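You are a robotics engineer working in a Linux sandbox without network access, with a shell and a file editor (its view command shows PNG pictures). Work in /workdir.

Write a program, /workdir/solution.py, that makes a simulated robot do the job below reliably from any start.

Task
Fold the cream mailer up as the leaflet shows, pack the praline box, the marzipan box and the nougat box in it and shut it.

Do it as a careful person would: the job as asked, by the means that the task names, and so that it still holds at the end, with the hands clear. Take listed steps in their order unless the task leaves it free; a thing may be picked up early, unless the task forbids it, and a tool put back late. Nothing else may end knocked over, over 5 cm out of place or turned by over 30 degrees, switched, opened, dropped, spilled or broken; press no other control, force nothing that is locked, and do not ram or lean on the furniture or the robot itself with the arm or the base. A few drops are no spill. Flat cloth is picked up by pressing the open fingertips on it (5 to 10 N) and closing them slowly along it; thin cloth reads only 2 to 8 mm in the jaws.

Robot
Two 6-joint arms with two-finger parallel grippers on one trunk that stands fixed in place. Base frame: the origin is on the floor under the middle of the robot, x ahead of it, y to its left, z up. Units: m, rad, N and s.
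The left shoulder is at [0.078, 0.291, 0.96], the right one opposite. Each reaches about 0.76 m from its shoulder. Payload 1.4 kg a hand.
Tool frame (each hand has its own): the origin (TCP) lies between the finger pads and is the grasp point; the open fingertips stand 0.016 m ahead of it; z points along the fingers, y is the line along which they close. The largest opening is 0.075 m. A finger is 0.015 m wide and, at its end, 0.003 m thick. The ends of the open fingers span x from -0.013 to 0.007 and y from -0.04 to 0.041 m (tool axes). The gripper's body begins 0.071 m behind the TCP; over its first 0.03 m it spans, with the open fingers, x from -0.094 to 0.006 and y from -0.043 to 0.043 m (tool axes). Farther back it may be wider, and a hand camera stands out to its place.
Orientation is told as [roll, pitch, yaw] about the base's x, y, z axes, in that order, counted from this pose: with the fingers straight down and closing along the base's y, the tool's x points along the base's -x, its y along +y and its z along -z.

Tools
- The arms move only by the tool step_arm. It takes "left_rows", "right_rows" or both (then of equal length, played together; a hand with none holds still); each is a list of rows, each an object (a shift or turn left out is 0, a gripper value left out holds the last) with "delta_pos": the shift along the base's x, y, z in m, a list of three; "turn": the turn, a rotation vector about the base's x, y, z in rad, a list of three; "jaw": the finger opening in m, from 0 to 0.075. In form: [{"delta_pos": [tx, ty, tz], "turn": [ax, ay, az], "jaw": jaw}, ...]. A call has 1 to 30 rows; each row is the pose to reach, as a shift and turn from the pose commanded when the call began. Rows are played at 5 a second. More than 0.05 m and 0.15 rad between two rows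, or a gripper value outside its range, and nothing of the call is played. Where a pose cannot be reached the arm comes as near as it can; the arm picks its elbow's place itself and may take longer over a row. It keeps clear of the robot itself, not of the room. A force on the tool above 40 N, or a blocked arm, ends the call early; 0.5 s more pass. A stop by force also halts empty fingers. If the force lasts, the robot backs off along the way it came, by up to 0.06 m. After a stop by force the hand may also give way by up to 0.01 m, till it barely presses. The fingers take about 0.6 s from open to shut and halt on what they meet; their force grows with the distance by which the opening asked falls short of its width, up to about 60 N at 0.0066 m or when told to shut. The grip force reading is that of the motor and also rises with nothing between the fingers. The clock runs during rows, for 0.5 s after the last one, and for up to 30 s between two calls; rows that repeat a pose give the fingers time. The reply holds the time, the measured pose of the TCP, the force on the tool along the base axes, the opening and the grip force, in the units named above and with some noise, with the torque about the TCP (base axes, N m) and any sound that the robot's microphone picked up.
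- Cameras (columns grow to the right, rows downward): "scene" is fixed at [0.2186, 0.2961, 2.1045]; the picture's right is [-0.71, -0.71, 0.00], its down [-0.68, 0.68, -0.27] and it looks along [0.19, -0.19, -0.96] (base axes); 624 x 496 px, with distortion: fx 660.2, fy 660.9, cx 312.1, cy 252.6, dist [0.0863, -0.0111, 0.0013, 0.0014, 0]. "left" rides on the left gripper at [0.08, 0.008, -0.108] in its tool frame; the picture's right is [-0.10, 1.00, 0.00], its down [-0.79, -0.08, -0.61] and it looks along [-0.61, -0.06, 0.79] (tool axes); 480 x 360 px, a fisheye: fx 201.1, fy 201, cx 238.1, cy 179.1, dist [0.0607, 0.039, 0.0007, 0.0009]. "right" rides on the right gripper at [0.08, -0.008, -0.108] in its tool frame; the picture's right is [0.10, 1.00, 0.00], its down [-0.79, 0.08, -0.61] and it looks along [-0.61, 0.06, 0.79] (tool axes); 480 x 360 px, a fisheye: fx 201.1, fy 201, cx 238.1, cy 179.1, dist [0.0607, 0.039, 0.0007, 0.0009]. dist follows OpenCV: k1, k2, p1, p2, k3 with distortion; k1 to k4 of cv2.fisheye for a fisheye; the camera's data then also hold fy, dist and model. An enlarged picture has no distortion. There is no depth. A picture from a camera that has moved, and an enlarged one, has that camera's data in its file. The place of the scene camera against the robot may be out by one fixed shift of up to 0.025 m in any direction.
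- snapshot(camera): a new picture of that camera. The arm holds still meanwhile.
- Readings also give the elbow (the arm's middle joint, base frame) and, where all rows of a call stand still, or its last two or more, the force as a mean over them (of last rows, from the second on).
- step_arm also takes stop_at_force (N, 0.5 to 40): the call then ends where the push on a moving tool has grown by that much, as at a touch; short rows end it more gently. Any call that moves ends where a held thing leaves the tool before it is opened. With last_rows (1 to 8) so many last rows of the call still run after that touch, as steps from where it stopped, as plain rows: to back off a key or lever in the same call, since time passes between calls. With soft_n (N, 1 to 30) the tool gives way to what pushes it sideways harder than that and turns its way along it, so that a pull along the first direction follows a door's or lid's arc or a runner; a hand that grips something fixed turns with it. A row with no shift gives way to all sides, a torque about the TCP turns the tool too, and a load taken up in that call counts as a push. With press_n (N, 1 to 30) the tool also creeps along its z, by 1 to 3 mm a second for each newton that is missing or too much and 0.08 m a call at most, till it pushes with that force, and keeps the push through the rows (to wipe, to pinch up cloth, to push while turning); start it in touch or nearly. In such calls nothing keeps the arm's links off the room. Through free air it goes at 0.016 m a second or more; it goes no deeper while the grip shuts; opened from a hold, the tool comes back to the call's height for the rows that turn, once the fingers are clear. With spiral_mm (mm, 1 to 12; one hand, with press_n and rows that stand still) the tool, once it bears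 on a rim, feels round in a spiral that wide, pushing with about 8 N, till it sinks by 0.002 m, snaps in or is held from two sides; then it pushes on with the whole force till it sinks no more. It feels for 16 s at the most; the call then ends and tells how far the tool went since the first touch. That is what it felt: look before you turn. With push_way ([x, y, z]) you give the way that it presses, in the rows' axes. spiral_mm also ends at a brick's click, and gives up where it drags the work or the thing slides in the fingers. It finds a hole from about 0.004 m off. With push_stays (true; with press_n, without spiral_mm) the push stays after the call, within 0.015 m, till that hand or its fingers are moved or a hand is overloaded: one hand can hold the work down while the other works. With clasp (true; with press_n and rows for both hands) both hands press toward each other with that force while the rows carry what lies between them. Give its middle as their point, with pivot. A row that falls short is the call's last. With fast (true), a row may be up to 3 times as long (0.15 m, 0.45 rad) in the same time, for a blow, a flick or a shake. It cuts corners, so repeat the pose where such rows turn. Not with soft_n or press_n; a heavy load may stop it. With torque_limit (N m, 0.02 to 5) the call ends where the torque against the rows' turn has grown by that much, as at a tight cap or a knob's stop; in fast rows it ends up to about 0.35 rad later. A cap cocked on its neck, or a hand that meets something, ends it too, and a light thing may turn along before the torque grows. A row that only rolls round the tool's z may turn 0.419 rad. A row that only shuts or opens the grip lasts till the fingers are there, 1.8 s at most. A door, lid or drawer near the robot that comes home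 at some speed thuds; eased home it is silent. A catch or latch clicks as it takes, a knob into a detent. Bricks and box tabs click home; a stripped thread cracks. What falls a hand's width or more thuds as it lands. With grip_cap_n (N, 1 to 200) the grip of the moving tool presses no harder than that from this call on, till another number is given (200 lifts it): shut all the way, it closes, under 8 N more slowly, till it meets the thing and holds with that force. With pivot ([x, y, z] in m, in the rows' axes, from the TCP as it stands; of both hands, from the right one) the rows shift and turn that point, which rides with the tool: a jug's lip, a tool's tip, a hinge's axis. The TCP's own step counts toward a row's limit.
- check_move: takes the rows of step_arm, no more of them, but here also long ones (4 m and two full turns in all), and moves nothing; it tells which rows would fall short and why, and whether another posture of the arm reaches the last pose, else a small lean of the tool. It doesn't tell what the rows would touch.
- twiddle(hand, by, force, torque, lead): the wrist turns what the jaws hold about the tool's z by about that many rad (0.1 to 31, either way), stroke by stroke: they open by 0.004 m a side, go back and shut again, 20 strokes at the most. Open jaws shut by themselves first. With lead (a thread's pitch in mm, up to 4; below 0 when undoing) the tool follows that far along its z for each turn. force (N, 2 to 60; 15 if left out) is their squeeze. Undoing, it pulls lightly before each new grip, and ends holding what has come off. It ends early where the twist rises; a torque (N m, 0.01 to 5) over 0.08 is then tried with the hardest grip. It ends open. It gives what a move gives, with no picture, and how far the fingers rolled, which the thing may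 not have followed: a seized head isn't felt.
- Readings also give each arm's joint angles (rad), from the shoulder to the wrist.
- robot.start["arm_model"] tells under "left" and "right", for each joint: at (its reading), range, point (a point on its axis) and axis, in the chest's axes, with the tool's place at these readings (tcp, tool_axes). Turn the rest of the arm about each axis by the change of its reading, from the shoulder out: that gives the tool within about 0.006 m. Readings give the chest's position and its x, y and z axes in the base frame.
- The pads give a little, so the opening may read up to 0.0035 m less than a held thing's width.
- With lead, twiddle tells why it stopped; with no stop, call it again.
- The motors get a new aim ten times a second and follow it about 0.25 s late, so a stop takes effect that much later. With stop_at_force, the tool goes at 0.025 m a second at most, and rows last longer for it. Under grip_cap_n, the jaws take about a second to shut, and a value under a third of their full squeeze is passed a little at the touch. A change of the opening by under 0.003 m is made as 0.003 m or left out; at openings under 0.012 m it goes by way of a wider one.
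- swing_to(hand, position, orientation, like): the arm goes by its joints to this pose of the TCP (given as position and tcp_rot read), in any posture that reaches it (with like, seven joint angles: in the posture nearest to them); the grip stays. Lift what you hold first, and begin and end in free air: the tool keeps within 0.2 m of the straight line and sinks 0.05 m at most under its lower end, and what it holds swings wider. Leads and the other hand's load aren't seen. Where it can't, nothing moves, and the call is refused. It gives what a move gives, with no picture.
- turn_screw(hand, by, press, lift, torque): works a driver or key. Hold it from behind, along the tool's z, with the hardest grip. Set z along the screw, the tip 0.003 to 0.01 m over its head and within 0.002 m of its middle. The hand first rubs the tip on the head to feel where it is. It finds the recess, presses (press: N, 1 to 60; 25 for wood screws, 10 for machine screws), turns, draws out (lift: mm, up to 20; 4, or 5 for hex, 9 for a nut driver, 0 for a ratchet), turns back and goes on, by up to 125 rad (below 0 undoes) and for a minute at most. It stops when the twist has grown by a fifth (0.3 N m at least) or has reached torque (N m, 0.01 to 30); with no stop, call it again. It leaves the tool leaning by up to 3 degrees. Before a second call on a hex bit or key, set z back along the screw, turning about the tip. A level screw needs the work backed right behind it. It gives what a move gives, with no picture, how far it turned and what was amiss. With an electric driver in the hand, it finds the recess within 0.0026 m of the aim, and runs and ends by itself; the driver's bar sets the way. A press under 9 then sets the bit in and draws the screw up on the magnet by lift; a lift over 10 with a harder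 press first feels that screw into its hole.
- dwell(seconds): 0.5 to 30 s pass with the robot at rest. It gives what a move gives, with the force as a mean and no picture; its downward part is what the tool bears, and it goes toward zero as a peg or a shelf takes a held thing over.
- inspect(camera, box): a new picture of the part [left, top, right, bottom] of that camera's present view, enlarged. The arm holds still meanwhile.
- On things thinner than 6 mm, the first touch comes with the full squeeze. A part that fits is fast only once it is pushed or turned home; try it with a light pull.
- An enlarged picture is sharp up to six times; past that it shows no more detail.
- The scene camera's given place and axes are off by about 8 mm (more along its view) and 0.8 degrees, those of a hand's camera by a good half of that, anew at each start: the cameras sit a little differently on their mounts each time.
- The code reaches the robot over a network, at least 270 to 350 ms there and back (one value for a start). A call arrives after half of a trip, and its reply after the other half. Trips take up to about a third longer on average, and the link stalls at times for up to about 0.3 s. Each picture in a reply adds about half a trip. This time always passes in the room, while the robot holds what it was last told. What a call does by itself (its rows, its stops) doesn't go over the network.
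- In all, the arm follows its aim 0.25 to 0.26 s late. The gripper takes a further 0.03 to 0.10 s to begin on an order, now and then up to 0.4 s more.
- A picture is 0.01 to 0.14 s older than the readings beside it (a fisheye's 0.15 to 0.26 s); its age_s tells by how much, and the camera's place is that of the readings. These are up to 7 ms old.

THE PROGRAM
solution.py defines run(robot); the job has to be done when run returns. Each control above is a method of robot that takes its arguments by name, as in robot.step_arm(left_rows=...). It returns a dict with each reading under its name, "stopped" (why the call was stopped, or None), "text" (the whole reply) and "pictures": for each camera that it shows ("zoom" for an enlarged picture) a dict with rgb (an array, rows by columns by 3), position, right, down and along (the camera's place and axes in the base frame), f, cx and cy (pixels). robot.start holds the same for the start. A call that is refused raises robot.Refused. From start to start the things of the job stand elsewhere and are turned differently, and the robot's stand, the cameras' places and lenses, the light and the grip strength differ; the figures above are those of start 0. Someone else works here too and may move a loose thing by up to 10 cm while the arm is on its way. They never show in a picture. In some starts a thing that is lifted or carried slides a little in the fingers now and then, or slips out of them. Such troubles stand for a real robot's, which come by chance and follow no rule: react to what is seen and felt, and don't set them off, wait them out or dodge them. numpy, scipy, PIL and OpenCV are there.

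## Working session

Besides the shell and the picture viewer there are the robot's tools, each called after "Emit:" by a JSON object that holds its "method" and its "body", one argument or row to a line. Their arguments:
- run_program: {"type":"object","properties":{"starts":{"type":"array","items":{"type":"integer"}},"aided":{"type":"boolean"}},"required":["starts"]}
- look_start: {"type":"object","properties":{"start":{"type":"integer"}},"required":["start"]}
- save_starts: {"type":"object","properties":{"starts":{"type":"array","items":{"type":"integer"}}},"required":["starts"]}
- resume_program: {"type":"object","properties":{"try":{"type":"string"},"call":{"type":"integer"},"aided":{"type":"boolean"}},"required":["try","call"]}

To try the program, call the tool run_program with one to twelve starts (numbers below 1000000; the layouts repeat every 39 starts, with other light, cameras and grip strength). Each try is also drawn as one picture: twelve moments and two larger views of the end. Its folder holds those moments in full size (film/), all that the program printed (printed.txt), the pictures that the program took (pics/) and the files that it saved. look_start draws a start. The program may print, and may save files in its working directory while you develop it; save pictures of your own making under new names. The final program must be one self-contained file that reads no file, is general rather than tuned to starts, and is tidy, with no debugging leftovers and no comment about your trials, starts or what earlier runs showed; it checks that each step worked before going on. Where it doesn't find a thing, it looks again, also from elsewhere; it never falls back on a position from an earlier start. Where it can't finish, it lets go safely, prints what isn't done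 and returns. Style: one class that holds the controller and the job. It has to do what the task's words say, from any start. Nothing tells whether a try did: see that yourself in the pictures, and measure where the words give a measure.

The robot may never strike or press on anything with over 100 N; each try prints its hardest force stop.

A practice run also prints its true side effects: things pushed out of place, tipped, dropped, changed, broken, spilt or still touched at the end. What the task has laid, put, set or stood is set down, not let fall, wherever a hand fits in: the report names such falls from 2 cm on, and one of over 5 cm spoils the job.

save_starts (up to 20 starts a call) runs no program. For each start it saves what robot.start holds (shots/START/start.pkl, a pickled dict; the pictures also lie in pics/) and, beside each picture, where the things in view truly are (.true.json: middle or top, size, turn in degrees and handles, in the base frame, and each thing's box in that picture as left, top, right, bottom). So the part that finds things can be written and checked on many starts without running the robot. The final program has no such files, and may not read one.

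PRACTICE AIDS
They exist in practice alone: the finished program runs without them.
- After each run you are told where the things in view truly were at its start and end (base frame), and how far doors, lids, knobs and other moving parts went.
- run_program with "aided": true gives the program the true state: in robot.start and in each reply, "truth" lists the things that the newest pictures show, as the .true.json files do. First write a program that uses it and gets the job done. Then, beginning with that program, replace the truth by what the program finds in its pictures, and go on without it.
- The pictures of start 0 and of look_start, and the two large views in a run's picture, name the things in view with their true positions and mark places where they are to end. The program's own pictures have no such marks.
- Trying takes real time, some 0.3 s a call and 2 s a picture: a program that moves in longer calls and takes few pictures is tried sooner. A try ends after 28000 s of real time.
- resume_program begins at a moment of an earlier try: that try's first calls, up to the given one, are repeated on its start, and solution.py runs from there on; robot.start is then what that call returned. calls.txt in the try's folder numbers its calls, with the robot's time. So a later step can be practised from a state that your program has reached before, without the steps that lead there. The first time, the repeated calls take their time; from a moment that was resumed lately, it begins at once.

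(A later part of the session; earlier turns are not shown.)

```bash
cd /workdir && sed -n '1730,2130p' dev/job.py
```

```text
        return (min(spares), bodies) if len(spares) == len(aims) else None

    def wing_axes(self, aims_for, leans):
        """The right tool's axes, as upright as may be, with which one pad faces the flat wing's outer edge."""
        best = (-np.inf, None, None)
        for lean_u, lean_v, heading in product((10, 14, 18), leans, (0, 10, -10)):
            cost = (lean_u - 10) / 1.5 + abs(lean_v + 14) / 6 + abs(heading) / 3
            if 12 - cost > best[0]:
                axes = self.attitude(heading, lean_u, lean_v)
                found = self.bodies("right", aims_for(axes))
                if found and found[0] - cost > best[0]:
                    best = (found[0] - cost, axes, found[1])
        if best[1] is None:
            raise Setback("the right hand cannot get at the wing")
        return best[1:]

    def plan_wing(self):
        name = "right wing"
        lift, first = self.wing_axes(lambda axes: [self.by_flap(name, axes, outer_edge(name)[1] + 9, 2), self.by_flap(name, axes, 36, 42)], (-14, -19, -6))
        push, second = self.wing_axes(lambda axes: sum(self.push_over(name, axes, 20, WING_UP), [])[::2], (-14, -20, -26, -32, -38, -6))
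        hold = self.find_hold("left", first + second, [self.scene({name: 0}), self.scene({name: WING_UP})], [(-50, 181), (-35, 181), (-65, 181)], 18)
        self.set_folds({name: 50})
        self.plan_back()
        return lift, push, hold

    def raise_wing(self):
        """Lift the right wing by its edge and push it up, so that there is something to take the blank by."""
        name, (lift, push, hold) = "right wing", self.arrange(self.plan_wing, self.flat_places, 0.014)
        print('wing',-100*lift[:,2],-100*push[:,2],'hold',self.local(hold['point']),np.degrees(np.arccos(-hold['axes'][2,2])))
        self.press("left", hold)
        for force in [*np.roll((8, 9, 10, 6, 7), self.tries["raising the wing"] - 1)[:4], None]:
            self.go_to("right", self.by_flap(name, lift, outer_edge(name)[1] + 7, 25))
            self.glance("right")
            if self.fold(name) > 13:
                break
            if force is None:
                raise Setback("the wing slips off the fingertip")
            self.lift_by_edge("right", name, lift, force)
        come, work, leave = self.push_over(name, push, self.fold(name), WING_UP)
        self.steer("right", come)
        self.move({"right": work + [dict(work[-1], rows=3)]}, trimmed=True)
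        self.peak("right", name, {name: WING_UP})
        self.move({"right": leave})
        self.let_go("left")

    def plan_back(self):
        """The pinch on the right wing that leads the back wall farthest over, its course, and the left hand's hold."""
        name, ears = "right wing", [side + " back ear" for side in HANDS]
        stops = [{"back": back, "lid": lid, name: wing} | dict.fromkeys(ears, min(ear, self.fold(ears[0]), 0))
                 for back, lid, wing, ear in BACK_COURSE if back > self.fold("back") + 15]
        path = self.course(*stops, step=7)
        scenes, found = [self.scene(folds) for folds in path], []
        for grasp in self.pinches(name):
            if grasp[0][1] > LOW_ON_WING + 0.012 * (self.tries["setbacks"] // 2):
                continue
            aims = [self.on_panel(name, grasp, scenes[0], OPEN, back) for back in (0, 0.022, 0.045)]
            spares, bodies = self.rehearse("right", aims + [self.on_panel(name, grasp, scene, 0.003) for scene in scenes])
            if len(spares) > 3 and path[len(spares) - 4]["back"] > 152:
                found.append((4 * len(spares) + min(spares[:-1]) + np.mean(spares) - 400 * grasp[0][1], len(spares) - 3, grasp, bodies))
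        if not found:
            raise Setback("the right hand cannot lead the back wall over")
        _, count, grasp, bodies = max(found, key=lambda way: way[0])
        return grasp, path[:count], self.find_hold("left", bodies, scenes[:count:3] + [scenes[count - 1]], FLOOR_SPOTS, 12)

    def bear_down(self, hand):
        """Push on in short heaves, each harder than the last, till the hand has come down to its aim."""
        place, axes = self.true_pose(hand, self.last[hand]["q"])
        stay = dict(point=place + axes @ TIP, axes=axes, load=self.last[hand]["load"] - np.r_[4 * UP, 0, 0, 0])
        for strain in (STRAIN, 0.2, 0.25, 0.3):
            if self.pose(hand)[0][2] > place[2] + 0.007:
                heave = dict(stay, load=stay["load"] * strain / STRAIN, strain=strain)
                self.move({hand: [dict(heave, rows=5), dict(heave, rows=4), dict(stay, rows=5), dict(stay, rows=2)]})
                self.peak(hand, "", {"strain": 100 * strain})

    def raise_back(self):
        """Lead the back wall far over by the wing, with the lid kept up, so that it springs back to upright."""
        grasp, path, hold = self.arrange(self.plan_back, self.flat_places)
        print('back', path[-1]['back'], grasp[0] * 1000, grasp[1][:, 2], self.local(hold['point']))
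        self.press("left", hold)
        self.pinch("right", "right wing", grasp)
        self.lead("right", path, 5, 1, lambda folds: np.interp(folds["back"], (126, 136), (0, 12)))
        self.peak("right", "", path[-1])
        self.bear_down("right")
        self.reading = self.robot.dwell(seconds=28)
        self.peak("right", "", path[-1])
        self.relax("right")
        self.set_folds({side + " back ear": self.rests[side + " back ear"] for side in HANDS})
        self.let_go("left")
        self.park("left")
        if self.fold("front") < 20:
            return self.crease_front()
        self.release("right")

    def plan_crease(self, grasp):
        """Aims that swing the floor up by the wing about the front wall's crease, and the left hand's hold on that wall."""
        angles = np.linspace(0, 75, 11)
        aims = [self.on_panel("right wing", grasp, self.scene({"front": a}, tip=("front", a)), 0.003) for a in angles]
        bodies = self.rehearse("right", aims)[1]
        if len(bodies) < 10:
            raise Setback("the floor cannot be swung up")
        aims = aims[:len(bodies)]
        spots = [(u, v) for u in (-40, -65, -15) for v in (-72, -82)]
        return aims, angles[len(aims) - 1], self.find_hold("left", bodies, [aim["scene"] for aim in aims[::3] + aims[4:]], spots, 16)

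    def crease_front(self):
        """Hold the front wall down and swing the floor up by the wing, so that the wall stays a little raised."""
        def plan(start):
            tipped = [self.scene({"front": a}, tip=("front", a)) for a in (0, 35, 68)]
            grasp = self.held["right"][1] if self.held else self.plan_grip("right", "right wing", start, tipped, [])
            self.last["right"] = dict(q=self.joints_at("right", self.on_panel("right wing", grasp, tipped[0])), jaw=0.003)
            self.plan_crease(grasp)
            self.set_folds({"front": 31})
            self.plan_push()
            return grasp

        def plan_from_here():
            start = self.scene({})
            return self.suppose(self.places_near(0.42, 0.2, -92, 0.095), lambda: plan(start))

        place, grasp = plan_from_here() if self.held else self.arrange(plan_from_here, lambda: self.places_near(0.42, 0.2, -92, 0.095))
        if not self.held:
            self.pinch("right", "right wing", grasp)
        self.tow("right", place)
        self.look()
        aims, peak, hold = self.insist(self.plan_crease, self.held["right"][1])
        print('crease', place * [1000, 1000, 57.3], peak, self.local(hold['point']),-100*hold['axes'][:,2]@self.basis())
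        self.press("left", hold)
        aims = [dict(aim, jaw=0.0, load=np.r_[aim["scene"][0][0][:, 2] * 3 * i / 10, 0, 0, 0]) for i, aim in enumerate(aims)]
        self.move({"right": aims + [dict(aims[-1], rows=10)]}, 12)
        self.peak("right", "front", {"front": peak})
        self.set_folds(self.at_rest([{"front": peak}]))
        self.move({"right": [dict(aim, load=np.zeros(6)) for aim in aims[:3:-1]]}, 15)
        self.move({"right": [dict(aims[0], load=np.zeros(6))],
                   "left": [dict(point=hold["point"] + step) for step in ((0, 0, 0.005), (-0.02, 0, 0.07))]}, 15)
        self.release("right")

    def plan_push(self):
        """The left hand's pinch on the front wall, the angle to which it pushes the wall up for that, and the right hand's hold."""
        found = []
        for slant, angle in product((-12, 0, 8, 16, 24), (62, 69, 76)):
            grasp = self.grasp((-0.03, -0.098, 0), (sind(slant), cosd(slant), 0), 1)
            aims = sum(self.push_aims(grasp, angle), [])[::2]
            clear = self.bodies("left", aims)
            if clear and (last := self.farthest("left", "front", grasp, angle)) > 108:
                found.append((clear[0] + (slant - angle) / 4 + min(last, 118) / 2, grasp, angle, aims, clear[1]))
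        for _, grasp, angle, aims, bodies in sorted(found, key=lambda way: -way[0])[:4]:
            with suppress(Setback):
                bodies += [self.sent_body("left", aim) for aim in aims[-2:]]
                hold = self.find_hold("right", bodies, [aims[0]["scene"], aims[-1]["scene"]], list(product((52, 64), (-12, -22, -4))), 20)
                return grasp, angle, dict(hold, load=hold["load"] + np.r_[self.basis() @ (0, -2.5, 0), 0, 0, 0])
        raise Setback("the hands find no way to push the front wall over")

    def push_aims(self, grasp, angle):
        axes = self.basis().T @ self.on_panel("front", grasp, self.scene({"front": angle}))["axes"]
        return self.push_over("front", axes, self.fold("front"), angle, 1000 * grasp[0][0])[:2]

    def farthest(self, hand, name, grasp, first):
        """The angle up to which the hand can lead a panel by this pinch."""
        return first + 6 * len(self.rehearse(hand, (self.on_panel(name, grasp, self.scene({name: angle}), 0.003) for angle in range(first + 6, 150, 6)))[0])

    def push_front(self):
        """Push the front wall up between the fingers, pinch it and lead it over, so that it stays up."""
        grasp, angle, hold = self.arrange(self.plan_push, lambda: self.places_near(0.42, 0.2, -92))
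        print('front',grasp[1][:,2],angle,self.farthest("left", "front", grasp, angle),'hold',self.local(hold['point']),-100*hold['axes'][:,2]@self.basis())
        self.press("right", hold)
        self.go_to("left", self.push_aims(grasp, angle)[0][0])
        self.glance("left")
        come, work = self.push_aims(grasp, angle)
        self.steer("left", come)
        self.move({"left": work}, trimmed=True)
        self.peak("left", "front", work[-1]["folds"])
        self.held["left"], scene = ("front", grasp), self.scene({})
        self.rests.update(self.at_rest([work[-1]["folds"]]))
        self.move({"left": [self.on_panel("front", grasp, scene, jaw, load=work[-1]["load"], rows=5, ease=jaw > 0) for jaw in (0.008, 0.0)]}, trimmed=True)
        self.check_pinch("left")
        self.lead("left", self.course({"front": angle}), 5)
        self.let_go("right")
        self.park("right")
        self.lead("left", self.course({"front": self.farthest("left", "front", grasp, angle)}), 5, 2)
        self.peak("left", "front", {})
        self.relax("left")
        self.release("left")

    # ---- the ears and the sides ----

    def thread(self, hand, station, keys, ways):
        """The tool's axes by angle, clear of everything and changing little; station gives the aims for an angle and axes."""
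        costs, axes = np.array([way[0] for way in ways]), np.array([way[1] for way in ways])
        apart = np.arccos(np.clip((np.einsum("aij,bij->ab", axes, axes) - 1) / 2, -1, 1))
        apart = np.where(apart < 0.62, 5 * apart + 8 * apart ** 2, np.inf)
        tolls, near, other = np.full((len(keys), len(ways)), np.inf), np.ones(len(ways), bool), self.obstacle(OTHER[hand])
        for toll, key in zip(tolls, keys):
            for k in np.flatnonzero(near):
                aims = station(key, axes[k])
                if clear := self.bodies(hand, aims, other):
                    toll[k] = costs[k] + (ROOMY - clear[0]) ** 2 / ROOMY + aims[0]["cost"]
            near = (apart[toll < np.inf] < np.inf).any(0)

        @cache
        def blocked(i, first, second):
            turning = Slerp(keys[i:i + 2], Rotation.from_matrix(axes[[first, second]]))
            return not self.bodies(hand, [station(angle, turning(angle).as_matrix())[0] for angle in np.linspace(*keys[i:i + 2], 7)[1:-1]], other)

        links = np.array([apart] * (len(keys) - 1))
        for _ in range(300):
            total, before = tolls[0], []
            for link, toll in zip(links, tolls[1:]):
                sums = total[:, None] + link
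                total, before = sums.min(0) + toll, [sums.argmin(0)] + before
            if total.min() == np.inf:
                break
            picks = [total.argmin()]
            for best in before:
                picks.insert(0, best[picks[0]])
            faults = [link for link in zip(range(len(links)), picks, picks[1:]) if blocked(*link)]
            if not faults:
                return Slerp(keys, Rotation.from_matrix(axes[picks]))
            links[tuple(np.transpose(faults))] = np.inf
        raise Setback(f"the {hand} hand finds no way round")

    def touching(self, name, spot, axes, scene, gap=0.0, force=0.0, back=0.0, **more):
        """An aim that sets the shut fingertips against this spot of a panel's outer face; it costs if their flanks touch first."""
        rot, shift, axes = scene[0][NAMES.index(name)], scene[1][NAMES.index(name)], self.basis() @ axes
        depth = (HAND - TIP) @ axes.T @ rot[:, 2]
        tip, flank = depth[HAND[:, 2] > 0.015].max(), depth[HAND[:, 2] > 0.004].max()
        return dict(point=rot @ np.r_[np.array(spot) / 1000, -HALF_CARD - gap / 1000 - tip] + shift - back * axes[:, 2], axes=axes, at=TIP,
                    jaw=0.0, load=np.r_[force * rot[:, 2], 0, 0, 0], scene=scene, cost=2000 * (flank - tip),
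                    touch={part: 24 for part in NAMES if name in (part, PANELS[part][0])}, **more)

    def swayed(self, name, angle):
        """The creases' angles while a flap is pushed round: a back wall that nothing holds goes along with its ear."""
        if not self.scrapes(name):
            return {name: angle}
        back = self.fold("back")
        return {name: angle, "back": back + (np.interp(angle, (70, 130), (90, min(back, 77))) - back) * min(1, abs(angle - self.fold(name)) / 20)}

    def plan_swing(self, hand, name, last, lows=EAR_LOWS):
        """The tool's axes, by the flap's angle, for pushing it round its crease with the shut fingertips, and where the push begins."""
        first = self.fold(name)
        scene = cache(lambda angle, back=None: self.scene(self.swayed(name, angle) | ({"back": back} if back else {})))
        ways = [(np.hypot(lean_u, lean_v) / 30, self.attitude(heading, SIGN[hand] * lean_u, lean_v))
                for heading in range(-120, 121, 30) for lean_u in (0, 15, 28, 40, 52, 66) for lean_v in (-54, -38, -24, -12, 0, 12)]

        def station(angle, axes):
            spot = self.push_spot(hand, name, angle, low)
            if angle == first:
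                return [dict(self.touching(*spot, axes, scene(angle), 19, back=back), touch={}) for back in (0, 0.02, 0.045)]
            aim = self.touching(*spot, axes, scene(angle))
            return [aim] + [dict(aim, scene=scene(angle, back)) for back in (SWAY,) if self.scrapes(name) and angle < 75]

        for low in lows if self.scrapes(name) else lows[:1]:
            with suppress(Setback):
                return self.thread(hand, station, np.linspace(first, last, 2 + int((last - first) / 24)), ways), low
        raise Setback(f"the {hand} hand finds no way to push the {name} round")

    def push_spot(self, hand, name, angle=0.0, low=EAR_LOWS[0]):
        """The panel, and the spot on it, by which this hand pushes a crease round. The back wall goes along with a flat wing."""
        panel = hand + " wing" if name == "back" and self.fold(hand + " wing") < 25 else name
        u, v = PUSH_SPOTS[panel.removeprefix(hand + " ")]
        return panel, np.array([SIGN[hand] * u, np.interp(angle, (65, 125), (low, 98)) if self.scrapes(name) else v])

    def scrapes(self, name):
        return "back ear" in name and "back" not in self.latched

    def swing_aims(self, hand, name, last, turning, low):
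        """Aims that come up to a flap, aims that push it round, and a function for those that leave it from a given angle."""
        first = self.fold(name)
        lever = (self.push_spot(hand, name)[1] - PANELS[name][1]) @ outer_edge(name)[0][:2] / 1000
        push = SPRING[NAMES.index(name)] * np.radians(TUCK_YIELD if name == "tuck" else YIELD) / lever
        hold, scrapes = self.holding(OTHER[hand], self.scene({}), 6), self.scrapes(name)

        def at(angle, gap=0.0, share=0.0, back=0.0, sway=last):
            axes, folds = turning(np.clip(angle, *turning.times[[0, -1]])).as_matrix(), self.swayed(name, sway) | {name: angle}
            drag = np.interp(angle, (30, 45, 65, 85), (0, 0.7, 0.7, 0)) * scrapes
            aim = self.touching(*self.push_spot(hand, name, angle, low), axes, self.scene(folds), gap, share * (push + drag), back, folds=folds, pace=9)
            force, outward = aim["load"][:3], aim["scene"][0][NAMES.index(name)] @ outer_edge(name)[0]
            return dict(aim, firm=outward if share and name != "tuck" and not scrapes else None,
                        partner=dict(hold, load=hold["load"] - np.r_[force, np.cross(aim["point"] - hold["point"], force)]))

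        def leave(peak):
            rest = max(first, self.at_rest([{name: peak}])[name])
            eased = [at(peak + (rest - peak) * part, 0, 1 - part, sway=peak) for part in np.linspace(0.2, 1, 5)]
            return eased + [at(rest, 8, back=back, sway=peak) for back in (0, 0.05)]

        work = [at(angle, 0, min(1, (angle - first) / YIELD), sway=angle) for angle in np.linspace(first, last, 2 + int((last - first) / 11))]
        return [at(first, 19, back=0.045, sway=first), at(first, 19, sway=first)], work, leave

    def swing_flap(self, hand, name, last):
        way = self.insist(self.plan_swing, hand, name, last)
        print('swing',name,way[1],*[g(-100*r[:,2]) for r in way[0](way[0].times).as_matrix()])
        self.go_to(hand, self.swing_aims(hand, name, last, *way)[0][0])
        self.glance(hand)
        come, work, leave = self.swing_aims(hand, name, last, *way)
        self.steer(hand, come)
        done = self.steer(hand, work, chunk=2 if work[0]["folds"].keys() & {"tuck", "back"} else 4, trimmed=True, astray=8)
        self.peak(hand, name, (work[:1] + done)[-1]['folds'])
        leave = leave((work[:1] + done)[-1]["folds"][name])
        self.move({hand: leave, OTHER[hand]: [aim["partner"] for aim in leave]})
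        self.check_pinch(OTHER[hand])

    def roll_aims(self, side, along, lean_v, under):
        """Aims that get under a flat side's end, roll it up over the ears with one finger and clamp it with both.

        A side that has sprung open is taken between the fingers from the first."""
        s, names = SIGN[side], [side + part for part in SIDE]
        ears = {side + " front ear": 90, side + " back ear": 90}
        touch = dict.fromkeys(names + list(ears), 70) | {"floor": 9, "table": 9}

        def axes(lean):
            return turn(np.radians([0, s * lean, 0])) @ self.attitude(0, 0, lean_v)

        tipped = self.scene(ears, tip=(OTHER[side] + " outer", TIPPED))
        come = [self.aim((s * u, along, under + up), axes(55), 0, scene=tipped, touch=touch, pace=10) for u, up in ((250, 22), (232, 2), (199, 0))]
        work, stations, first = [], np.array(SIDE_ROLL), np.array([self.fold(name) for name in names])
        curled, (outer, _, inner) = first[1:].sum() > 80, map(NAMES.index, names)
        for part in np.linspace(0, 8, 33):
            angles = np.maximum([np.interp(part, range(9), column) for column in stations.T[:3]], np.minimum(first, stations[-1, :3]))
            behind, folds = (90 - angles[0]) * curled, dict(zip(names, angles))
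            far, lean = (np.interp(angles.sum() + behind, stations[:, :3].sum(1), column) for column in stations.T[3:])
            rots, shifts = scene = self.scene(folds | ears)
            tip, lean = rots[inner] @ (s * (0.1581 + far / 1000), along / 1000, -0.003) + shifts[inner], lean * (1 + 0.7 * curled)
            jaw = (1000 * (tip - shifts[outer]) @ rots[outer][:, 2] + (3 if curled else 9.7)) / cosd(lean)
            jaw = jaw if part >= 4 or curled else np.interp(part, (1, 4), (0, 60))
            push = np.interp(part, (2, 3), (0.8, 1.8)) * rots[outer if behind else inner][:, 2] @ self.basis()
            work.append(self.aim(self.local(tip), axes(lean + behind), jaw, push, at=(0, -s * np.sign(axes(0)[0, 1]) * jaw / 2, 16),
                                 scene=scene, touch=touch, folds=folds, pace=7))
        if first.sum() > 45:
            start = dict(work[0], load=np.zeros(6))
            away = np.zeros(3) if curled else -unit(work[0]["load"][:3])
            come = [dict(start, point=start["point"] + gap * away - back * start["axes"][:, 2], jaw=min(0.075, start["jaw"] + 0.018 * curled))
                    for gap, back in ((0.018, 0.045), (0.018, 0), (0.004, 0))]
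        shut = dict(zip(names, (90, 71, 109)))
        more = dict(scene=self.scene(shut | ears), touch=touch, folds=shut)
        clamp = [self.aim((s * 85, along, 13), axes(0), 0, rows=6, ease=True, **more),
                 self.aim((s * 85, along, 11), axes(0), 0, (0, 0, -6), rows=8, **more),
                 self.aim((s * 85, along, 6), axes(0), 0, (0, 0, -20), rows=8, **more),
                 self.aim((s * 83, along - 25, 85), axes(0), 28, pace=14, **more)]
        return come, work, clamp

    def plan_roll(self, hand, other=None):
        best = (-np.inf, None, None)
        for along, lean_v, under in product((-5, -15, 5), (-15, -8, -22, -29), (20, 28, 36)):
            cost = abs(lean_v + 15) / 7 + abs(along + 10) / 8 + (under - 20) / 3
            if ROOMY - cost > best[0]:
                come, work, clamp = self.roll_aims(hand, along, lean_v, under)
                found = self.bodies(hand, come + work[::4] + [dict(clamp[1], jaw=0.028), clamp[3]], other)
                if found and found[0] - cost > best[0]:
                    best = (found[0] - cost, (along, lean_v, under), found[1])
        if best[1] is None:
            raise Setback(f"the {hand} hand cannot roll its side up")
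        return best[1:]

    def roll_side(self, hand):
        """See that the back wall is upright, tip the mailer to get under the side, and roll that up over the ears."""
        other, self.clicks = OTHER[hand], 0
        if "back" not in self.latched and self.fold("back") < 86:
            self.swing_flap(hand, "back", PAST_UPRIGHT)
            self.set_folds({"back": 86, hand + " wing": max(6, self.fold(hand + " wing"))})
            self.look()
        way = self.insist(self.plan_roll, hand, self.obstacle(other))[0]
        come, work, clamp = self.roll_aims(hand, *way)
        print('roll',way)
        self.steer(other, [self.holding(other, come[0]["scene"], 8 * (sum(self.fold(hand + part) for part in SIDE) > 45), rows=5)], tries=1)
        self.go_to(hand, come[0])
        self.steer(hand, come[:2])
        self.move({hand: come[2:]}, trimmed=True)
        self.peak(hand, "", {})
        self.move({other: [self.holding(other, self.scene({}), 8, rows=5)], hand: [dict(work[0], rows=5)]})
        self.check_pinch(other)
        self.move({hand: work[1:]})
        self.peak(hand, "", work[-1]["folds"])
        self.move({hand: clamp[:2]})
        self.peak(hand, "", {})
        self.move({hand: clamp[2:3] * 2}, cap=DRAG_GRIP)
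        self.peak(hand, "", {})
        place, axes = self.pose(hand)
        eased = dict(clamp[2], point=np.r_[clamp[2]["point"][:2], max((place + axes @ TIP)[2], TABLE + 0.007)], load=np.zeros(6))
        self.move({hand: [dict(eased, rows=7), dict(eased, rows=2), dict(eased, jaw=0.028, rows=5, ease=True), clamp[3]]}, cap=DRAG_GRIP)

    def find_top(self, hand, u, v, scenes, bodies, inset=0.0):
        """The aim for both fingertips on the top of this hand's side wall, clear of the other arm's way."""
        s, other, best = SIGN[hand], cKDTree(np.concatenate(bodies + [self.obstacle(OTHER[hand]).data])), (-np.inf, None)
        for heading, lean_u, lean_v in product((90, -90, 60, -60, 0), (0, 10, 20, 30), (0, -10, -20)):
            spot = (s * (u - inset * abs(sind(heading)) * min(lean_u / 15, 1)), v, 67)
            aim = self.aim(spot, self.attitude(heading, s * lean_u, lean_v), 24 * (abs(heading) == 90 and lean_v == 0),
                           scene=scenes[0], touch={hand + part: 16 for part in SIDE + EARS + (" wing",)} | {"lid": 8})
            found = self.bodies(hand, [dict(aim, scene=scene) for scene in scenes] + [dict(aim, point=aim["point"] + 0.04 * UP)], other)
            if found and found[0] + 4 * abs(sind(heading)) - np.hypot(lean_u, lean_v) / 4 > best[0]:
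                best = (found[0] + 4 * abs(sind(heading)) - np.hypot(lean_u, lean_v) / 4, aim)
        if best[1] is None:
            raise Setback(f"the {hand} hand cannot press on its side wall")
        return best[1]

    def press_top(self, hand, aim, force):
        self.go_to(hand, dict(aim, point=aim["point"] + 0.04 * UP))
        self.steer(hand, [dict(aim, point=aim["point"] + 0.009 * UP)])
        aim = dict(aim, load=np.r_[-force * UP, 0, 0, 0])
        self.move({hand: [dict(aim, rows=10), dict(aim, rows=3)]}, trimmed=True)
        self.peak(hand, "", {})

    def plan_side(self, hand, start, lows):
```

```bash
cd /workdir && sed -n '2130,2600p' dev/job.py
```

```text
    def plan_side(self, hand, start, lows):
        """The other hand's pinch on the front wall, as that stands at the start, with which this one can fold its side."""
        other = OTHER[hand]
        self.set_folds({"front": 88})
        scenes = [self.scene({}), self.scene({}, tip=(other + " outer", TIPPED))]
        grasp = self.plan_grip(other, "front", start, scenes, self.plan_roll(hand)[1])
        self.last[other] = dict(q=self.joints_at(other, self.on_panel("front", grasp, scenes[0])), jaw=0.003)
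        for ear in self.loose_ears(hand):
            self.plan_swing(hand, ear, EAR_PEAK, lows)
            self.set_folds({ear: 88})
        if "back" not in self.latched:
            self.set_folds({"back": min(self.fold("back"), 77)})
            self.plan_swing(hand, "back", PAST_UPRIGHT)
        return grasp

    def loose_ears(self, side):
        return [side + ear for ear in EARS if self.fold(side + ear) < 72 and self.fold(side + " outer") < 25]

    def joints_at(self, hand, aim):
        return self.reach(hand, aim["point"] - aim["axes"] @ aim["at"], aim["axes"], self.chain[hand]["rest"])

    def slanted_places(self, side):
        """Free places with this side turned a little away from the robot, in fine steps; the nearest to that side's arm first."""
        x, y, slant = np.array(list(product(np.arange(0.335, 0.42, 0.0125), np.arange(0.11, 0.31, 0.01), (6, 10, 15, 21)))).T
        places = np.c_[x, y, np.radians(SIGN[side] * slant - 90)]
        ears = x + 1j * y + np.exp(1j * places[:, 2]) * (SIGN[side] * 0.126 + 0.054j)
        places = places[np.argsort(np.abs(ears - self.chain[side]["points"][0][:2] @ [1, 1j]))]
        return places[(self.leeway(places) > 12) & (places[:, 0] > self.table_edge + 0.07)][:24]

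    def take_front(self, side):
        """Hold the front wall upright with the other hand, and draw the mailer to a place where this side can be folded."""
        def plan(places, lows):
            start = self.scene({})
            return self.suppose(places, lambda: self.plan_side(side, start, lows))

        hand, usual = OTHER[side], [*self.places_near(0.395, 0.11, -90), self.state[PLACE].copy()]
        try:
            place, grasp = plan(usual, EAR_LOWS[:1])
        except Setback:
            goal = self.suppose(usual + list(self.slanted_places(side)), lambda: self.plan_side(side, self.scene({"front": 88}), EAR_LOWS))[0]
            place, grasp = self.arrange(lambda: plan([goal], EAR_LOWS), lambda: self.places_near(0.44, goal[1], np.degrees(goal[2])))
        print('side', place * [1000, 1000, 57.3], grasp[0] * 1000, grasp[1][:, 2])
        self.pinch(hand, "front", grasp)
        if self.apart(place, self.state[PLACE]) > 0.008:
            self.lead(hand, self.course({"front": 88}), 1)
            self.tow(hand, place)
        self.lead(hand, self.course({"front": 88}), 8)

    def rolled(self, side):
        return self.fold(side + " outer") > 78 and sum(self.fold(side + part) for part in SIDE) > 250

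    def press_side(self, hand):
        """Press on the rolled side wall, here and there, till both its tabs have clicked home."""
        names, tries = [hand + part for part in SIDE], self.tries[f"pressing the {hand} side home"]
        if self.clicks < 2 and tries < MOST_TRIES:
            self.press_top(hand, self.insist(self.find_top, hand, *TOP_SPOTS[tries - 1], [self.scene({})], [], 4.5), 19)
            self.let_go(hand)
            self.set_folds(dict.fromkeys(names, 90))
            return
        self.latch(dict.fromkeys(names + [hand + ear for ear in EARS], 90) | {"front": 89.5, "back": 90.5})
        self.release(OTHER[hand])

    def latch(self, folds):
        """Note creases that cannot move any more."""
        self.set_folds(folds)
        self.rests.update(folds)
        self.latched.update(folds)
        for k in FOLD.start + np.array([NAMES.index(name) for name in folds]):
            self.cov[k] = self.cov[:, k] = 0
            self.cov[k, k] = 1e-5

    # ---- the lid ----

    def loose_flaps(self, hand):
        """Those of the lid's flaps that are this hand's to fold and that would not yet go into the box."""
        return [name for name in ["tuck"] * (hand == "left") + [hand + " wing"] if self.fold(name) < FLAPS[name][0] - 3 * self.tries[name]]

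    def plan_flaps(self, hand):
        """The panel by which the other hand keeps the lid, its pinch and the lid's angle, and how this hand swings its flaps."""
        other, start, flaps = OTHER[hand], self.scene({}), self.loose_flaps(hand)
        panels = ["lid"] * (self.fold(other + " wing") < 25) + [name for name in ("tuck", other + " wing") if self.fold(name) > 45 and name not in flaps]

        def plan(held, lid):
            self.set_folds({"lid": lid})
            scenes = [(name, self.scene({name: angle})) for name in flaps for angle in (0, 90, FLAPS[name][1])]
            away = [self.touching(*self.push_spot(hand, name), self.attitude(0, SIGN[hand] * 50, -20), scene) for name, scene in scenes]
            grasp = self.plan_grip(other, held, start, [scene for _, scene in scenes], [aim["point"] + (HAND - TIP) @ aim["axes"].T for aim in away])
            self.last[other] = dict(q=self.joints_at(other, self.on_panel(held, grasp, self.scene({}))), jaw=0.003)
            for name in flaps:
                self.plan_swing(hand, name, FLAPS[name][1])
                self.set_folds(self.at_rest([{name: FLAPS[name][1]}]))
            return held, grasp, lid

        for held, lid in product(panels, (-18, -8, 4) if "tuck" in flaps else (min(self.fold("lid"), 0), -20)):
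            try:
                return self.suppose([self.state[PLACE].copy()], lambda: plan(held, lid))[1]
            except Setback:
                continue
        raise Setback(f"the {hand} hand cannot fold the lid's flaps")

    def fold_flaps(self, hand):
        other, (held, grasp, lid) = OTHER[hand], self.arrange(lambda: self.plan_flaps(hand), self.box_places)
        print('flaps', held, lid, grasp[0] * 1000, grasp[1][:, 2])
        flaps = self.loose_flaps(hand)
        self.pinch(other, held, grasp)
        self.lead(other, self.course({"lid": lid}), 4)
        for name in flaps:
            self.tries[name] += self.fold(name) > FLAPS[name][0] - 12
            self.swing_flap(hand, name, FLAPS[name][1] + 7 * self.tries[name])
        self.park(hand)
        self.relax(other)
        self.release(other)

    def box_places(self):
        return self.places_near(0.38, 0.09, -90)

    def corner_aims(self, u, heading, lean_u):
        """Aims that draw the lid forward with one fingertip on its tuck, take its corner between both, lower it into the box and leave it.

        Only the tuck's spring keeps the lid shut, so the tuck is folded no farther than it takes to get it in."""
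        first, rest, (k, j) = self.fold("lid"), self.fold("tuck"), map(NAMES.index, ("tuck", "lid"))

        def at(lid, tuck, gap=0.0, back=0.0, share=0.0, **more):
            folds, lean = {"lid": lid, "tuck": tuck}, np.clip(lid + tuck / 2 - 90, 0, 31)
            (rots, shifts), axes, slope = self.scene(folds), self.attitude(heading, lean_u, -lean), 180 - lid - tuck + lean
            jaw = 3 + gap + HOOK * max(cosd(slope) < 0, sind(slope) + cosd(slope) * np.tan(np.radians(max(0, lid - lean))))
            tip = self.local(rots[k] @ (u / 1000, 0.2212 + HOOK / 1000, -HALF_CARD) + shifts[k]) - back * axes[:, 2]
            force = share * rots[j] @ (0, -np.interp(tuck, (90, 115), (3, 1.5)), min(1, (lid - first) / 12)) @ self.basis()
            return self.aim(tip, axes, jaw, force, at=(0, -np.sign(axes[1, 1]) * jaw / 2, 16), ease=True,
                            scene=(rots, shifts), touch={"lid": 50, "tuck": 50}, folds=folds, pace=7, **more)

        bent = max(rest + 6, 88)
        stops = np.array([(first, rest), (min(first + 12, max(first, 26)), bent), (max(first, 30), max(bent, 96)), (46, TUCKED), (CAUGHT, TUCKED)])
        parts = np.cumsum(np.r_[0, np.linalg.norm(np.diff(stops, axis=0) / (6, 9), axis=1)])
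        path = [[np.interp(part, parts, column) for column in stops.T] for part in np.linspace(0, parts[-1], 2 + int(parts[-1]))]
        gap = lambda lid, tuck: np.interp(lid + tuck, (105, 140), (10, 0))
        come = [at(first, rest, gap(first, rest) + 2, back) for back in (55, 8)]
        work = [at(lid, tuck, gap(lid, tuck), share=min(1, count / 2)) for count, (lid, tuck) in enumerate(path)]
        return come, work, [at(CAUGHT, 104, 8, back, rows=4) for back in (6, 60)]

    def lid_aims(self, spot, axes, first):
        """Aims that come down on the lid where it stands at this first angle, and press it shut."""
        def at(lid, gap=0.0, force=0.0, **more):
            aim = self.touching("lid", spot, axes, self.scene(folds := {"lid": lid, "tuck": 180 - lid}), gap, force, folds=folds, pace=6, **more)
            return dict(aim, touch=dict.fromkeys(["lid", "left wing", "right wing"], 24))

        land = [at(first, 14, back=0.04), at(first, 14), at(first + 4, 0, 1)]
        return land, [at(lid, 0, 3, rows=3) for lid in np.linspace(first, 90, 5)[1:]], [at(90, 0, 10, rows=8)]

    def plan_press(self, hand, first, other, least=-np.inf):
        """Where and how this hand presses on the lid, and what that way is worth; None if none is worth more than the least."""
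        s, best = SIGN[hand], (least, None)
        for lean_u, lean_v, u, heading in product((10, 20, 30, 40), (0, -12, 12), (50, 62), range(-120, 121, 30)):
            cost, press = (u - 50) / 8 + np.hypot(lean_u, lean_v) / 5, ((s * u, 178), self.attitude(heading, s * lean_u, lean_v), first)
            if ROOMY - cost > best[0] and (clear := self.bodies(hand, sum(self.lid_aims(*press), [])[::2], other)):
                best = max(best, (clear[0] - cost, press), key=lambda way: way[0])
        return best

    def plan_shut(self):
        """The hand that takes the lid's corner and how, and where and how the other one presses on the lid."""
        found, best = [], (-np.inf, None)
        for hand, u, heading, lean_u in product(HANDS, (12, 27, 42), (90, -90), (0, 10, 20)):
            way = (SIGN[hand] * u, heading, SIGN[hand] * lean_u)
            come, work, leave = self.corner_aims(*way)
            if clear := self.bodies(hand, come + work[:-1:3] + work[-1:] + leave):
                cramp = max(0, self.joints_at(hand, work[-1])[2] - 2.1)
                found.append((clear[0] / 2 - u / 10 - lean_u / 4 - 15 * cramp, hand, way, cKDTree(np.concatenate(clear[1][-3:]))))
        for worth, hand, way, other in sorted(found, key=lambda way: -way[0])[:6]:
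            more, press = self.plan_press(OTHER[hand], CAUGHT, other, best[0] - worth)
            if press:
                best = (worth + more, (hand, way, press))
        if best[1] is None:
            raise Setback("the hands find no way to shut the lid")
        return best[1]

    def shut(self):
        """Lower the lid by its corner with the tuck folded in, and press it down with the other hand."""
        hand, way, press = self.arrange(self.plan_shut, self.box_places)
        print('shut', hand, way, press[0], g(-100 * press[1][:, 2]), g(100 * press[1][:, 0]))
        other = OTHER[hand]
        self.go_to(hand, self.corner_aims(*way)[0][0])
        self.glance(hand)
        come, work, leave = self.corner_aims(*way)
        self.steer(hand, come)
        draw = [aim for aim in work if aim["folds"]["tuck"] < 108]
        for stretch in filter(None, (draw[:6], draw[6:], work[len(draw):])):
            self.steer(hand, stretch, 2, trimmed=True, within=4, tries=1, cap=GENTLE)
            self.peak(hand, "", stretch[-1]["folds"])
            self.glance(other)
        land, push, home = self.lid_aims(*press)
        self.go_to(other, land[0])
        self.steer(other, land[:2])
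        self.steer(other, land[2:], trimmed=True, within=3, tries=1)
        self.peak(other, "", {})
        self.move({hand: leave, other: push}, trimmed=True)
        self.peak(hand, "", {})
        self.hold_shut(other, home)

    def hold_shut(self, hand, home):
        """Bear on the lid till its crease has settled, and note by the finger's height how far it has gone down."""
        self.move({hand: home}, trimmed=True)
        self.peak(hand, "", {})
        self.reading = self.robot.dwell(seconds=SETTLE)
        place, axes = self.pose(hand)
        self.felt = min(90, 88 - np.degrees((place + axes @ TIP - home[-1]["point"])[2] / 0.06))
        self.set_folds({"lid": self.felt})
        self.let_go(hand)

    def press_lid(self):
        """Press down a lid that stands ajar with its tuck in the box."""
        first = min(self.fold("lid"), 84)
        ways = [(hand, press) for hand in HANDS if (press := self.plan_press(hand, first, self.obstacle(OTHER[hand]))[1])]
        if not ways:
            raise Setback("the hands cannot get at the lid")
        hand, press = ways[(self.tries["pressing the lid shut"] - 1) % len(ways)]
        land, push, home = self.lid_aims(*press)
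        self.go_to(hand, land[0])
        self.steer(hand, land[:2])
        self.move({hand: land[2:] + push}, trimmed=True)
        self.hold_shut(hand, [dict(aim, load=1.5 * aim["load"]) for aim in home])

    # ---- packing ----

    def pick_aims(self, name, way):
        """Aims that bring the open fingers down on both long sides of a treat box, in the middle of any narrow gap beside it."""
        (centre, yaw, half), (twist, pitch, roll, shift) = self.blocks[name], way
        frame, others = turn(UP * (yaw + np.radians(twist))), [other for other in TREATS if other in self.blocks and other != name]
        axes, point = frame @ self.attitude(0, roll, -pitch), centre + frame @ (0, shift / 1000, GRIP_HEIGHT - half[2])
        edges = [middle + CUBOID[0] * size @ turn(UP * angle).T for middle, angle, size in map(self.blocks.get, others)]
        u, v, _ = ((np.reshape(edges, (-1, 3)) - point) @ frame).T
        reach = half[0] * abs(cosd(twist)) + 0.015 * abs(sind(twist))
        left, right = (np.clip(((s * u)[(s * u > 0) & (np.abs(v) < 0.028)].min(initial=1) - reach - 0.0025) / 2, 0.001, 0.0095) for s in (-1, 1))
        point, jaw = point + frame[:, 0] * (right - left) / 2, min(2 * reach + left + right, 0.075)
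        return [dict(point=point + 0.7 * back * (UP - 0.5 * axes[:, 2]), axes=axes, at=TIP, jaw=jaw, scene=self.scene({}), spare=min(left, right),
                     touch=dict.fromkeys(others, 40) | {name: 50, "board": 14}) for back in (0.085, 0.03, 0)]

    def place_aims(self, name, way, lean, pitch):
        """Aims that set a carried treat box down on the mailer's floor beside the last one, and that take the fingers out again."""
        width, axes, scene, (slot, aside) = 2000 * TREATS[name][0], self.attitude(0, lean, -pitch), self.scene({}), SLOT[name]
        spot = np.array([slot + aside, 4.0 + way[3], 2.5 + 1000 * GRIP_HEIGHT + width / 2 * abs(sind(lean)) + 25 * abs(sind(pitch - way[1]))])
        steps = [(height * sind(lean) / 2, -0.08 * height, height) for height in (95, 55, 22, 0)]
        way_in = [self.aim(spot + step, axes, width, scene=scene, touch={"floor": 14}) for step in steps + [(-aside, 0, 0)]]
        way_out = [self.aim(spot + step - (aside * 2 / 3, 0, 0), axes, width + 5, scene=scene, touch={"floor": 14}) for step in steps[::-1]]
        return way_in, way_out

    def plan_pick(self, name):
        """The right hand's grip for a treat box, as square to it as the arm's reach and the other boxes allow."""
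        def cost(way):
            return abs(wrapped(np.radians(2 * way[0]))) * 3.6 + abs(way[1] - 27) / 7 + abs(way[2]) / 4 + abs(way[3]) / 6

        twists, best = [flip + twist for flip in (0, 180) for twist in (0, 12, -12, 24, -24, 36, -36)], (np.inf, None)
        for way in sorted(product(twists, (27, 20, 34, 41), (0, 8, -8, 16, -16, 24, -24), (0, 12, -12)), key=cost):
            if cost(way) < best[0] and (way[1] < 40 or way[3] > 0):
                aims = self.pick_aims(name, way)
                total = cost(way) + 1500 * max(0, 0.005 - aims[0]["spare"])
                if total < best[0] and self.bodies("right", aims[::-1]):
                    best = (total, way)
        if best[1] is None:
            raise Setback(f"the hand cannot take the {name}")
        return best[1]

    def plan_place(self, name, way):
        """How the hand leans sideways and forward to set a box down that it has taken in this way."""
        best = (-np.inf, None)
        for lean, pitch in product(range(-18, 19, 3), (20, 24, 27, 31, 34)):
            cost = abs(lean) / 4 + abs(pitch - way[1]) / 2
            if 5 - cost > best[0] and abs(pitch - way[1]) < 15:
                way_in, way_out = self.place_aims(name, way, lean, pitch)
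                if clear := self.bodies("right", way_in[2:4] + way_out):
                    best = max(best, (min(clear[0], 5) - cost, (lean, pitch)), key=lambda way: way[0])
        if best[1] is None:
            raise Setback(f"the hand cannot set the {name} down in the mailer")
        return best[1]

    def pack(self, name):
        """Take a treat box by its long sides, set it down in the mailer and see that it lies there."""
        self.park("left")
        if self.tries[f"packing the {name}"] > 1 and self.look_inside(name):
            return
        if not self.find_treat(name):
            if name not in self.laid:
                raise Setback(f"the {name} is nowhere to be seen")
            return self.note_packed(name)
        way = self.insist(self.plan_pick, name)
        leans = self.arrange(lambda: self.plan_place(name, way), self.box_places)
        print(name, way, leans)
        self.go_to("right", self.pick_aims(name, way)[0])
        eye = self.check_treat(name, 0.03)
        self.steer("right", self.pick_aims(name, way)[1:2], within=1.5)
        self.feel_under(name, way, self.check_treat(name, 0.012) if self.tries[f"packing the {name}"] < 4 else eye)
        self.carry(name, way, leans)
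        self.look_inside(name)

    def check_treat(self, name, within):
        """See from where the hand is that a treat's box still lies about where it did. Gives the camera's place."""
        before, view = self.blocks[name], self.snap("right")
        if name not in self.spot_treats(view, 0.36) or self.apart(*(np.r_[box[0][:2], box[1]] for box in (before, self.blocks[name]))) > within:
            raise Setback(f"the {name} is not where it was")
        print('moved', g(1000 * (self.blocks[name][0] - before[0])))
        return view["place"]

    def note_packed(self, name):
        self.packed.add(name)
        self.blocks.pop(name, None)

    def feel_under(self, name, way, eye):
        """Lower the open fingers beside a box to what it lies on, and correct its place along the line of sight by that height."""
        (_, near, on), (centre, yaw, half) = self.pick_aims(name, way), self.blocks[name]
        lowest = ((HAND + on["jaw"] * HAND_SIDE) @ on["axes"][2]).min()
        self.steer("right", [near], within=1.5, tries=1, trimmed=True)
        for depth, most in ((0.004, 0.015), (0.013, 0.011), (0.024, 0.011)):
            down = dict(on, point=on["point"] - depth * UP)
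            self.move({"right": [down, dict(down, rows=2)]}, 6, True)
            lower = self.pose("right")[0][2] + lowest + 0.001 - (centre[2] - half[2])
            self.peak("right", "", {"lower": 1000 * lower})
            if lower > most:
                raise Setback(f"the fingers have come down on the {name}")
            if depth > GRIP_HEIGHT and lower > -0.002 and self.tries[f"packing the {name}"] % 2:
                break
        self.blocks[name] = (centre + (centre - eye) * min(lower, 0.003) / (centre - eye)[2], yaw, half)

    def look_inside(self, name):
        """Look into the mailer, and note this treat as packed if its place there shows its colour."""
        spots = np.array(list(product(range(SLOT[name][0] - 16, SLOT[name][0] + 17, 2), range(-16, 35, 2), [20])))
        for ahead in (0, 12):
            if not self.get_to("right", self.vantage("right", self.world(np.array([0, 45, 0])), 0.19, ahead, 0)):
                continue
            self.locate([view := self.snap("right")])
            (rots, shifts), k = self.frames(), NAMES.index("lid")
            card = self.tints_at(view, np.array(list(product(np.linspace(-0.06, 0.06, 9), np.linspace(0.13, 0.2, 8), [0]))) @ rots[k].T + shifts[k])
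            tints = self.tints_at(view, np.array([self.world(spot) for spot in spots]))
            if len(card) < 10 or len(tints) < 100:
                continue
            print('   inside', len(card), len(tints), g(100 * np.percentile(tints - np.median(card), (25, 50, 75))))
            if np.mean((tints - np.median(card)) / TINTS[name] > 1) > 0.35:
                self.note_packed(name)
                return True
        return False

    def tints_at(self, view, points):
        """Green against red, on a log scale, at those of the points that the picture shows."""
        pixels = project(view, points)
        shown = (self.pixel_values(view["free"], pixels) > 0) & (self.crossings(*self.frames(), view["place"], points).min(0) > 0.99)
        shade = np.log(sample(view["smooth"], pixels[None])[0] + 12)[shown]
        return shade[:, 1] - shade[:, 0]

    def carry(self, name, way, leans):
        """Grip the box between the fingers and bring it into the mailer; if that fails, put it back."""
        over, near, on = self.pick_aims(name, way)
        self.steer("right", [on], trimmed=True, within=1.5, tries=2)
        self.carried, (centre, yaw, half) = name, self.blocks.pop(name)
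        self.cargo = TIP + (centre - on["point"] + CUBOID[0, ::2] * (half + 0.008) @ turn(UP * (yaw + np.radians(way[0]))).T) @ on["axes"]
        try:
            self.move({"right": [dict(on, jaw=0.0, rows=9)]}, trimmed=True)
            self.peak("right", "", {})
            self.check_grip(name)
            self.move({"right": [dict(near, jaw=0.0), dict(over, jaw=0.0)]}, 10)
            self.check_grip(name)
            self.go_to("right", dict(self.place_aims(name, way, *leans)[0][0], jaw=0.0))
            self.check_grip(name)
            self.glance("right")
            way_in, way_out = self.place_aims(name, way, *leans)
            self.steer("right", [dict(aim, jaw=0.0) for aim in way_in[:3]], 1, within=1.5)
            self.steer("right", [dict(aim, jaw=0.0, rows=3) for aim in way_in[3:]], 1, within=2.5, tries=2, trimmed=True)
            self.peak("right", "", {})
            self.check_grip(name)
            self.carried, centre, yaw = None, np.r_[way_in[4]["point"][:2], TABLE + 2 * HALF_CARD + half[2]], self.state[PLACE][2]
            self.laid.add(name)
            self.move({"right": [dict(way_out[0], rows=4)] + way_out[1:]}, 10, True)
        except Setback:
            if self.carried:
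                self.move({"right": [dict(jaw=0.0, rows=7)]})
            if self.carried and self.gripping("right"):
                self.go_to("right", dict(over, jaw=0.0))
                self.steer("right", [dict(near, jaw=0.0), dict(on, jaw=0.0)], 1, tries=0)
                self.move({"right": [dict(on, rows=5), near, over]}, 10, True)
            raise
        finally:
            self.carried, self.blocks[name] = None, (centre, yaw, half)

    def check_grip(self, name):
        if abs(self.reading["right_width"] - 2 * TREATS[name][0]) > 0.012:
            raise Setback(f"the {name} is not in the hand")

    # ---- the job ----

    def height_of(self, name):
        """How high a flap's outer edge is above the table, in mm."""
        (rots, shifts), k, (out, reach, middle) = self.frames(), NAMES.index(name), outer_edge(name)
        return self.local(rots[k] @ (middle + reach * out) / 1000 + shifts[k])[2]

    def next_step(self):
        """What is to be done next, by how the mailer was seen to be: its name, its method and what that is given."""
        sides = [side for side in HANDS[::-1] if side + " outer" not in self.latched]
        self.stood = max(self.stood, self.fold("back"))
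        if len(sides) == 2 and self.stood < 76:
            if self.height_of("right wing") < 34:
                return "raising the wing", self.raise_wing
            return "raising the back wall", self.raise_back
        if len(sides) == 2 and self.fold("front") < 44:
            return ("creasing the front wall", self.crease_front) if self.fold("front") < 18 else ("raising the front wall", self.push_front)
        for side in sides:
            if OTHER[side] not in self.held:
                return f"holding the front wall for the {side} side", self.take_front, side
            for ear in self.loose_ears(side):
                return f"turning the {ear} in", self.swing_flap, side, ear, EAR_PEAK
            if self.rolled(side):
                return f"pressing the {side} side home", self.press_side, side
            return f"rolling the {side} side up", self.roll_side, side
        for name in TREATS:
            if name not in self.packed:
                return f"packing the {name}", self.pack, name
        if self.fold("lid") > CAUGHT - 2 and self.tries["shutting the lid"]:
            return ("pressing the lid shut", self.press_lid) if min(self.fold("lid"), self.felt + self.tries["pressing the lid shut"]) < 87 else None
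        for hand in HANDS:
            if self.loose_flaps(hand):
                return f"folding the {self.loose_flaps(hand)[0]}", self.fold_flaps, hand
        return "shutting the lid", self.shut

    def let_go_of_all(self):
        """Draw both hands back along their fingers and up; one that pinches the card opens and goes first."""
        for hand in sorted(HANDS, key=lambda hand: hand not in self.held):
            place, axes = self.true_pose(hand, self.last[hand]["q"])
            tip, jaw = place + axes @ TIP, OPEN if hand in self.held else max(self.last[hand]["jaw"], self.reading[hand + "_width"] + 0.01 * self.gripping(hand))
            self.set_folds(self.sprung())
            self.held.pop(hand, None)
            back, aside = -0.045 * axes[:, 2], np.array([0, -0.05 * SIGN[hand], 0])
            for step in [0 * back, back, back + 0.06 * UP, back + 0.09 * UP + aside] * bool(tip[2] < TABLE + 0.17):
                try:
                    self.move({hand: [dict(point=tip + step, axes=axes, jaw=min(jaw, 0.075), rows=4)]}, 12)
                except Setback:
                    continue

    def work(self):
        """Take step after step, each checked by a look at what has come of it. Gives what is left undone, if anything."""
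        blind = 0
        while True:
            doing, blind = "looking at the mailer", blind + 1
            try:
                self.look()
                blind = 0
                if not (step := self.next_step()):
                    return None
                doing, method, *given = step
                self.tries[doing] += 1
                if self.tries[doing] > MOST_TRIES:
                    return doing
                self.note(doing)
                method(*given)
            except Setback as setback:
                print(f"Setback in {doing}: {setback}.")
                self.let_go_of_all()
                self.tries["setbacks"] += 1
                if self.tries["setbacks"] > 4 * MOST_TRIES or blind > 2:
                    return doing

    def do(self):
        """Do the job. Where it cannot be finished, let go and tell what is left."""
        undone = "finding the mailer and the treats"
        for _ in range(3):
            try:
                self.survey()
            except Setback as setback:
                print(f"Setback in {undone}: {setback}.")
                self.let_go_of_all()
            else:
                undone = self.work()
                break
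        self.let_go_of_all()
        print(f"Not done: {undone}, and all that follows it." if undone else "The mailer is folded, packed and shut.")
```

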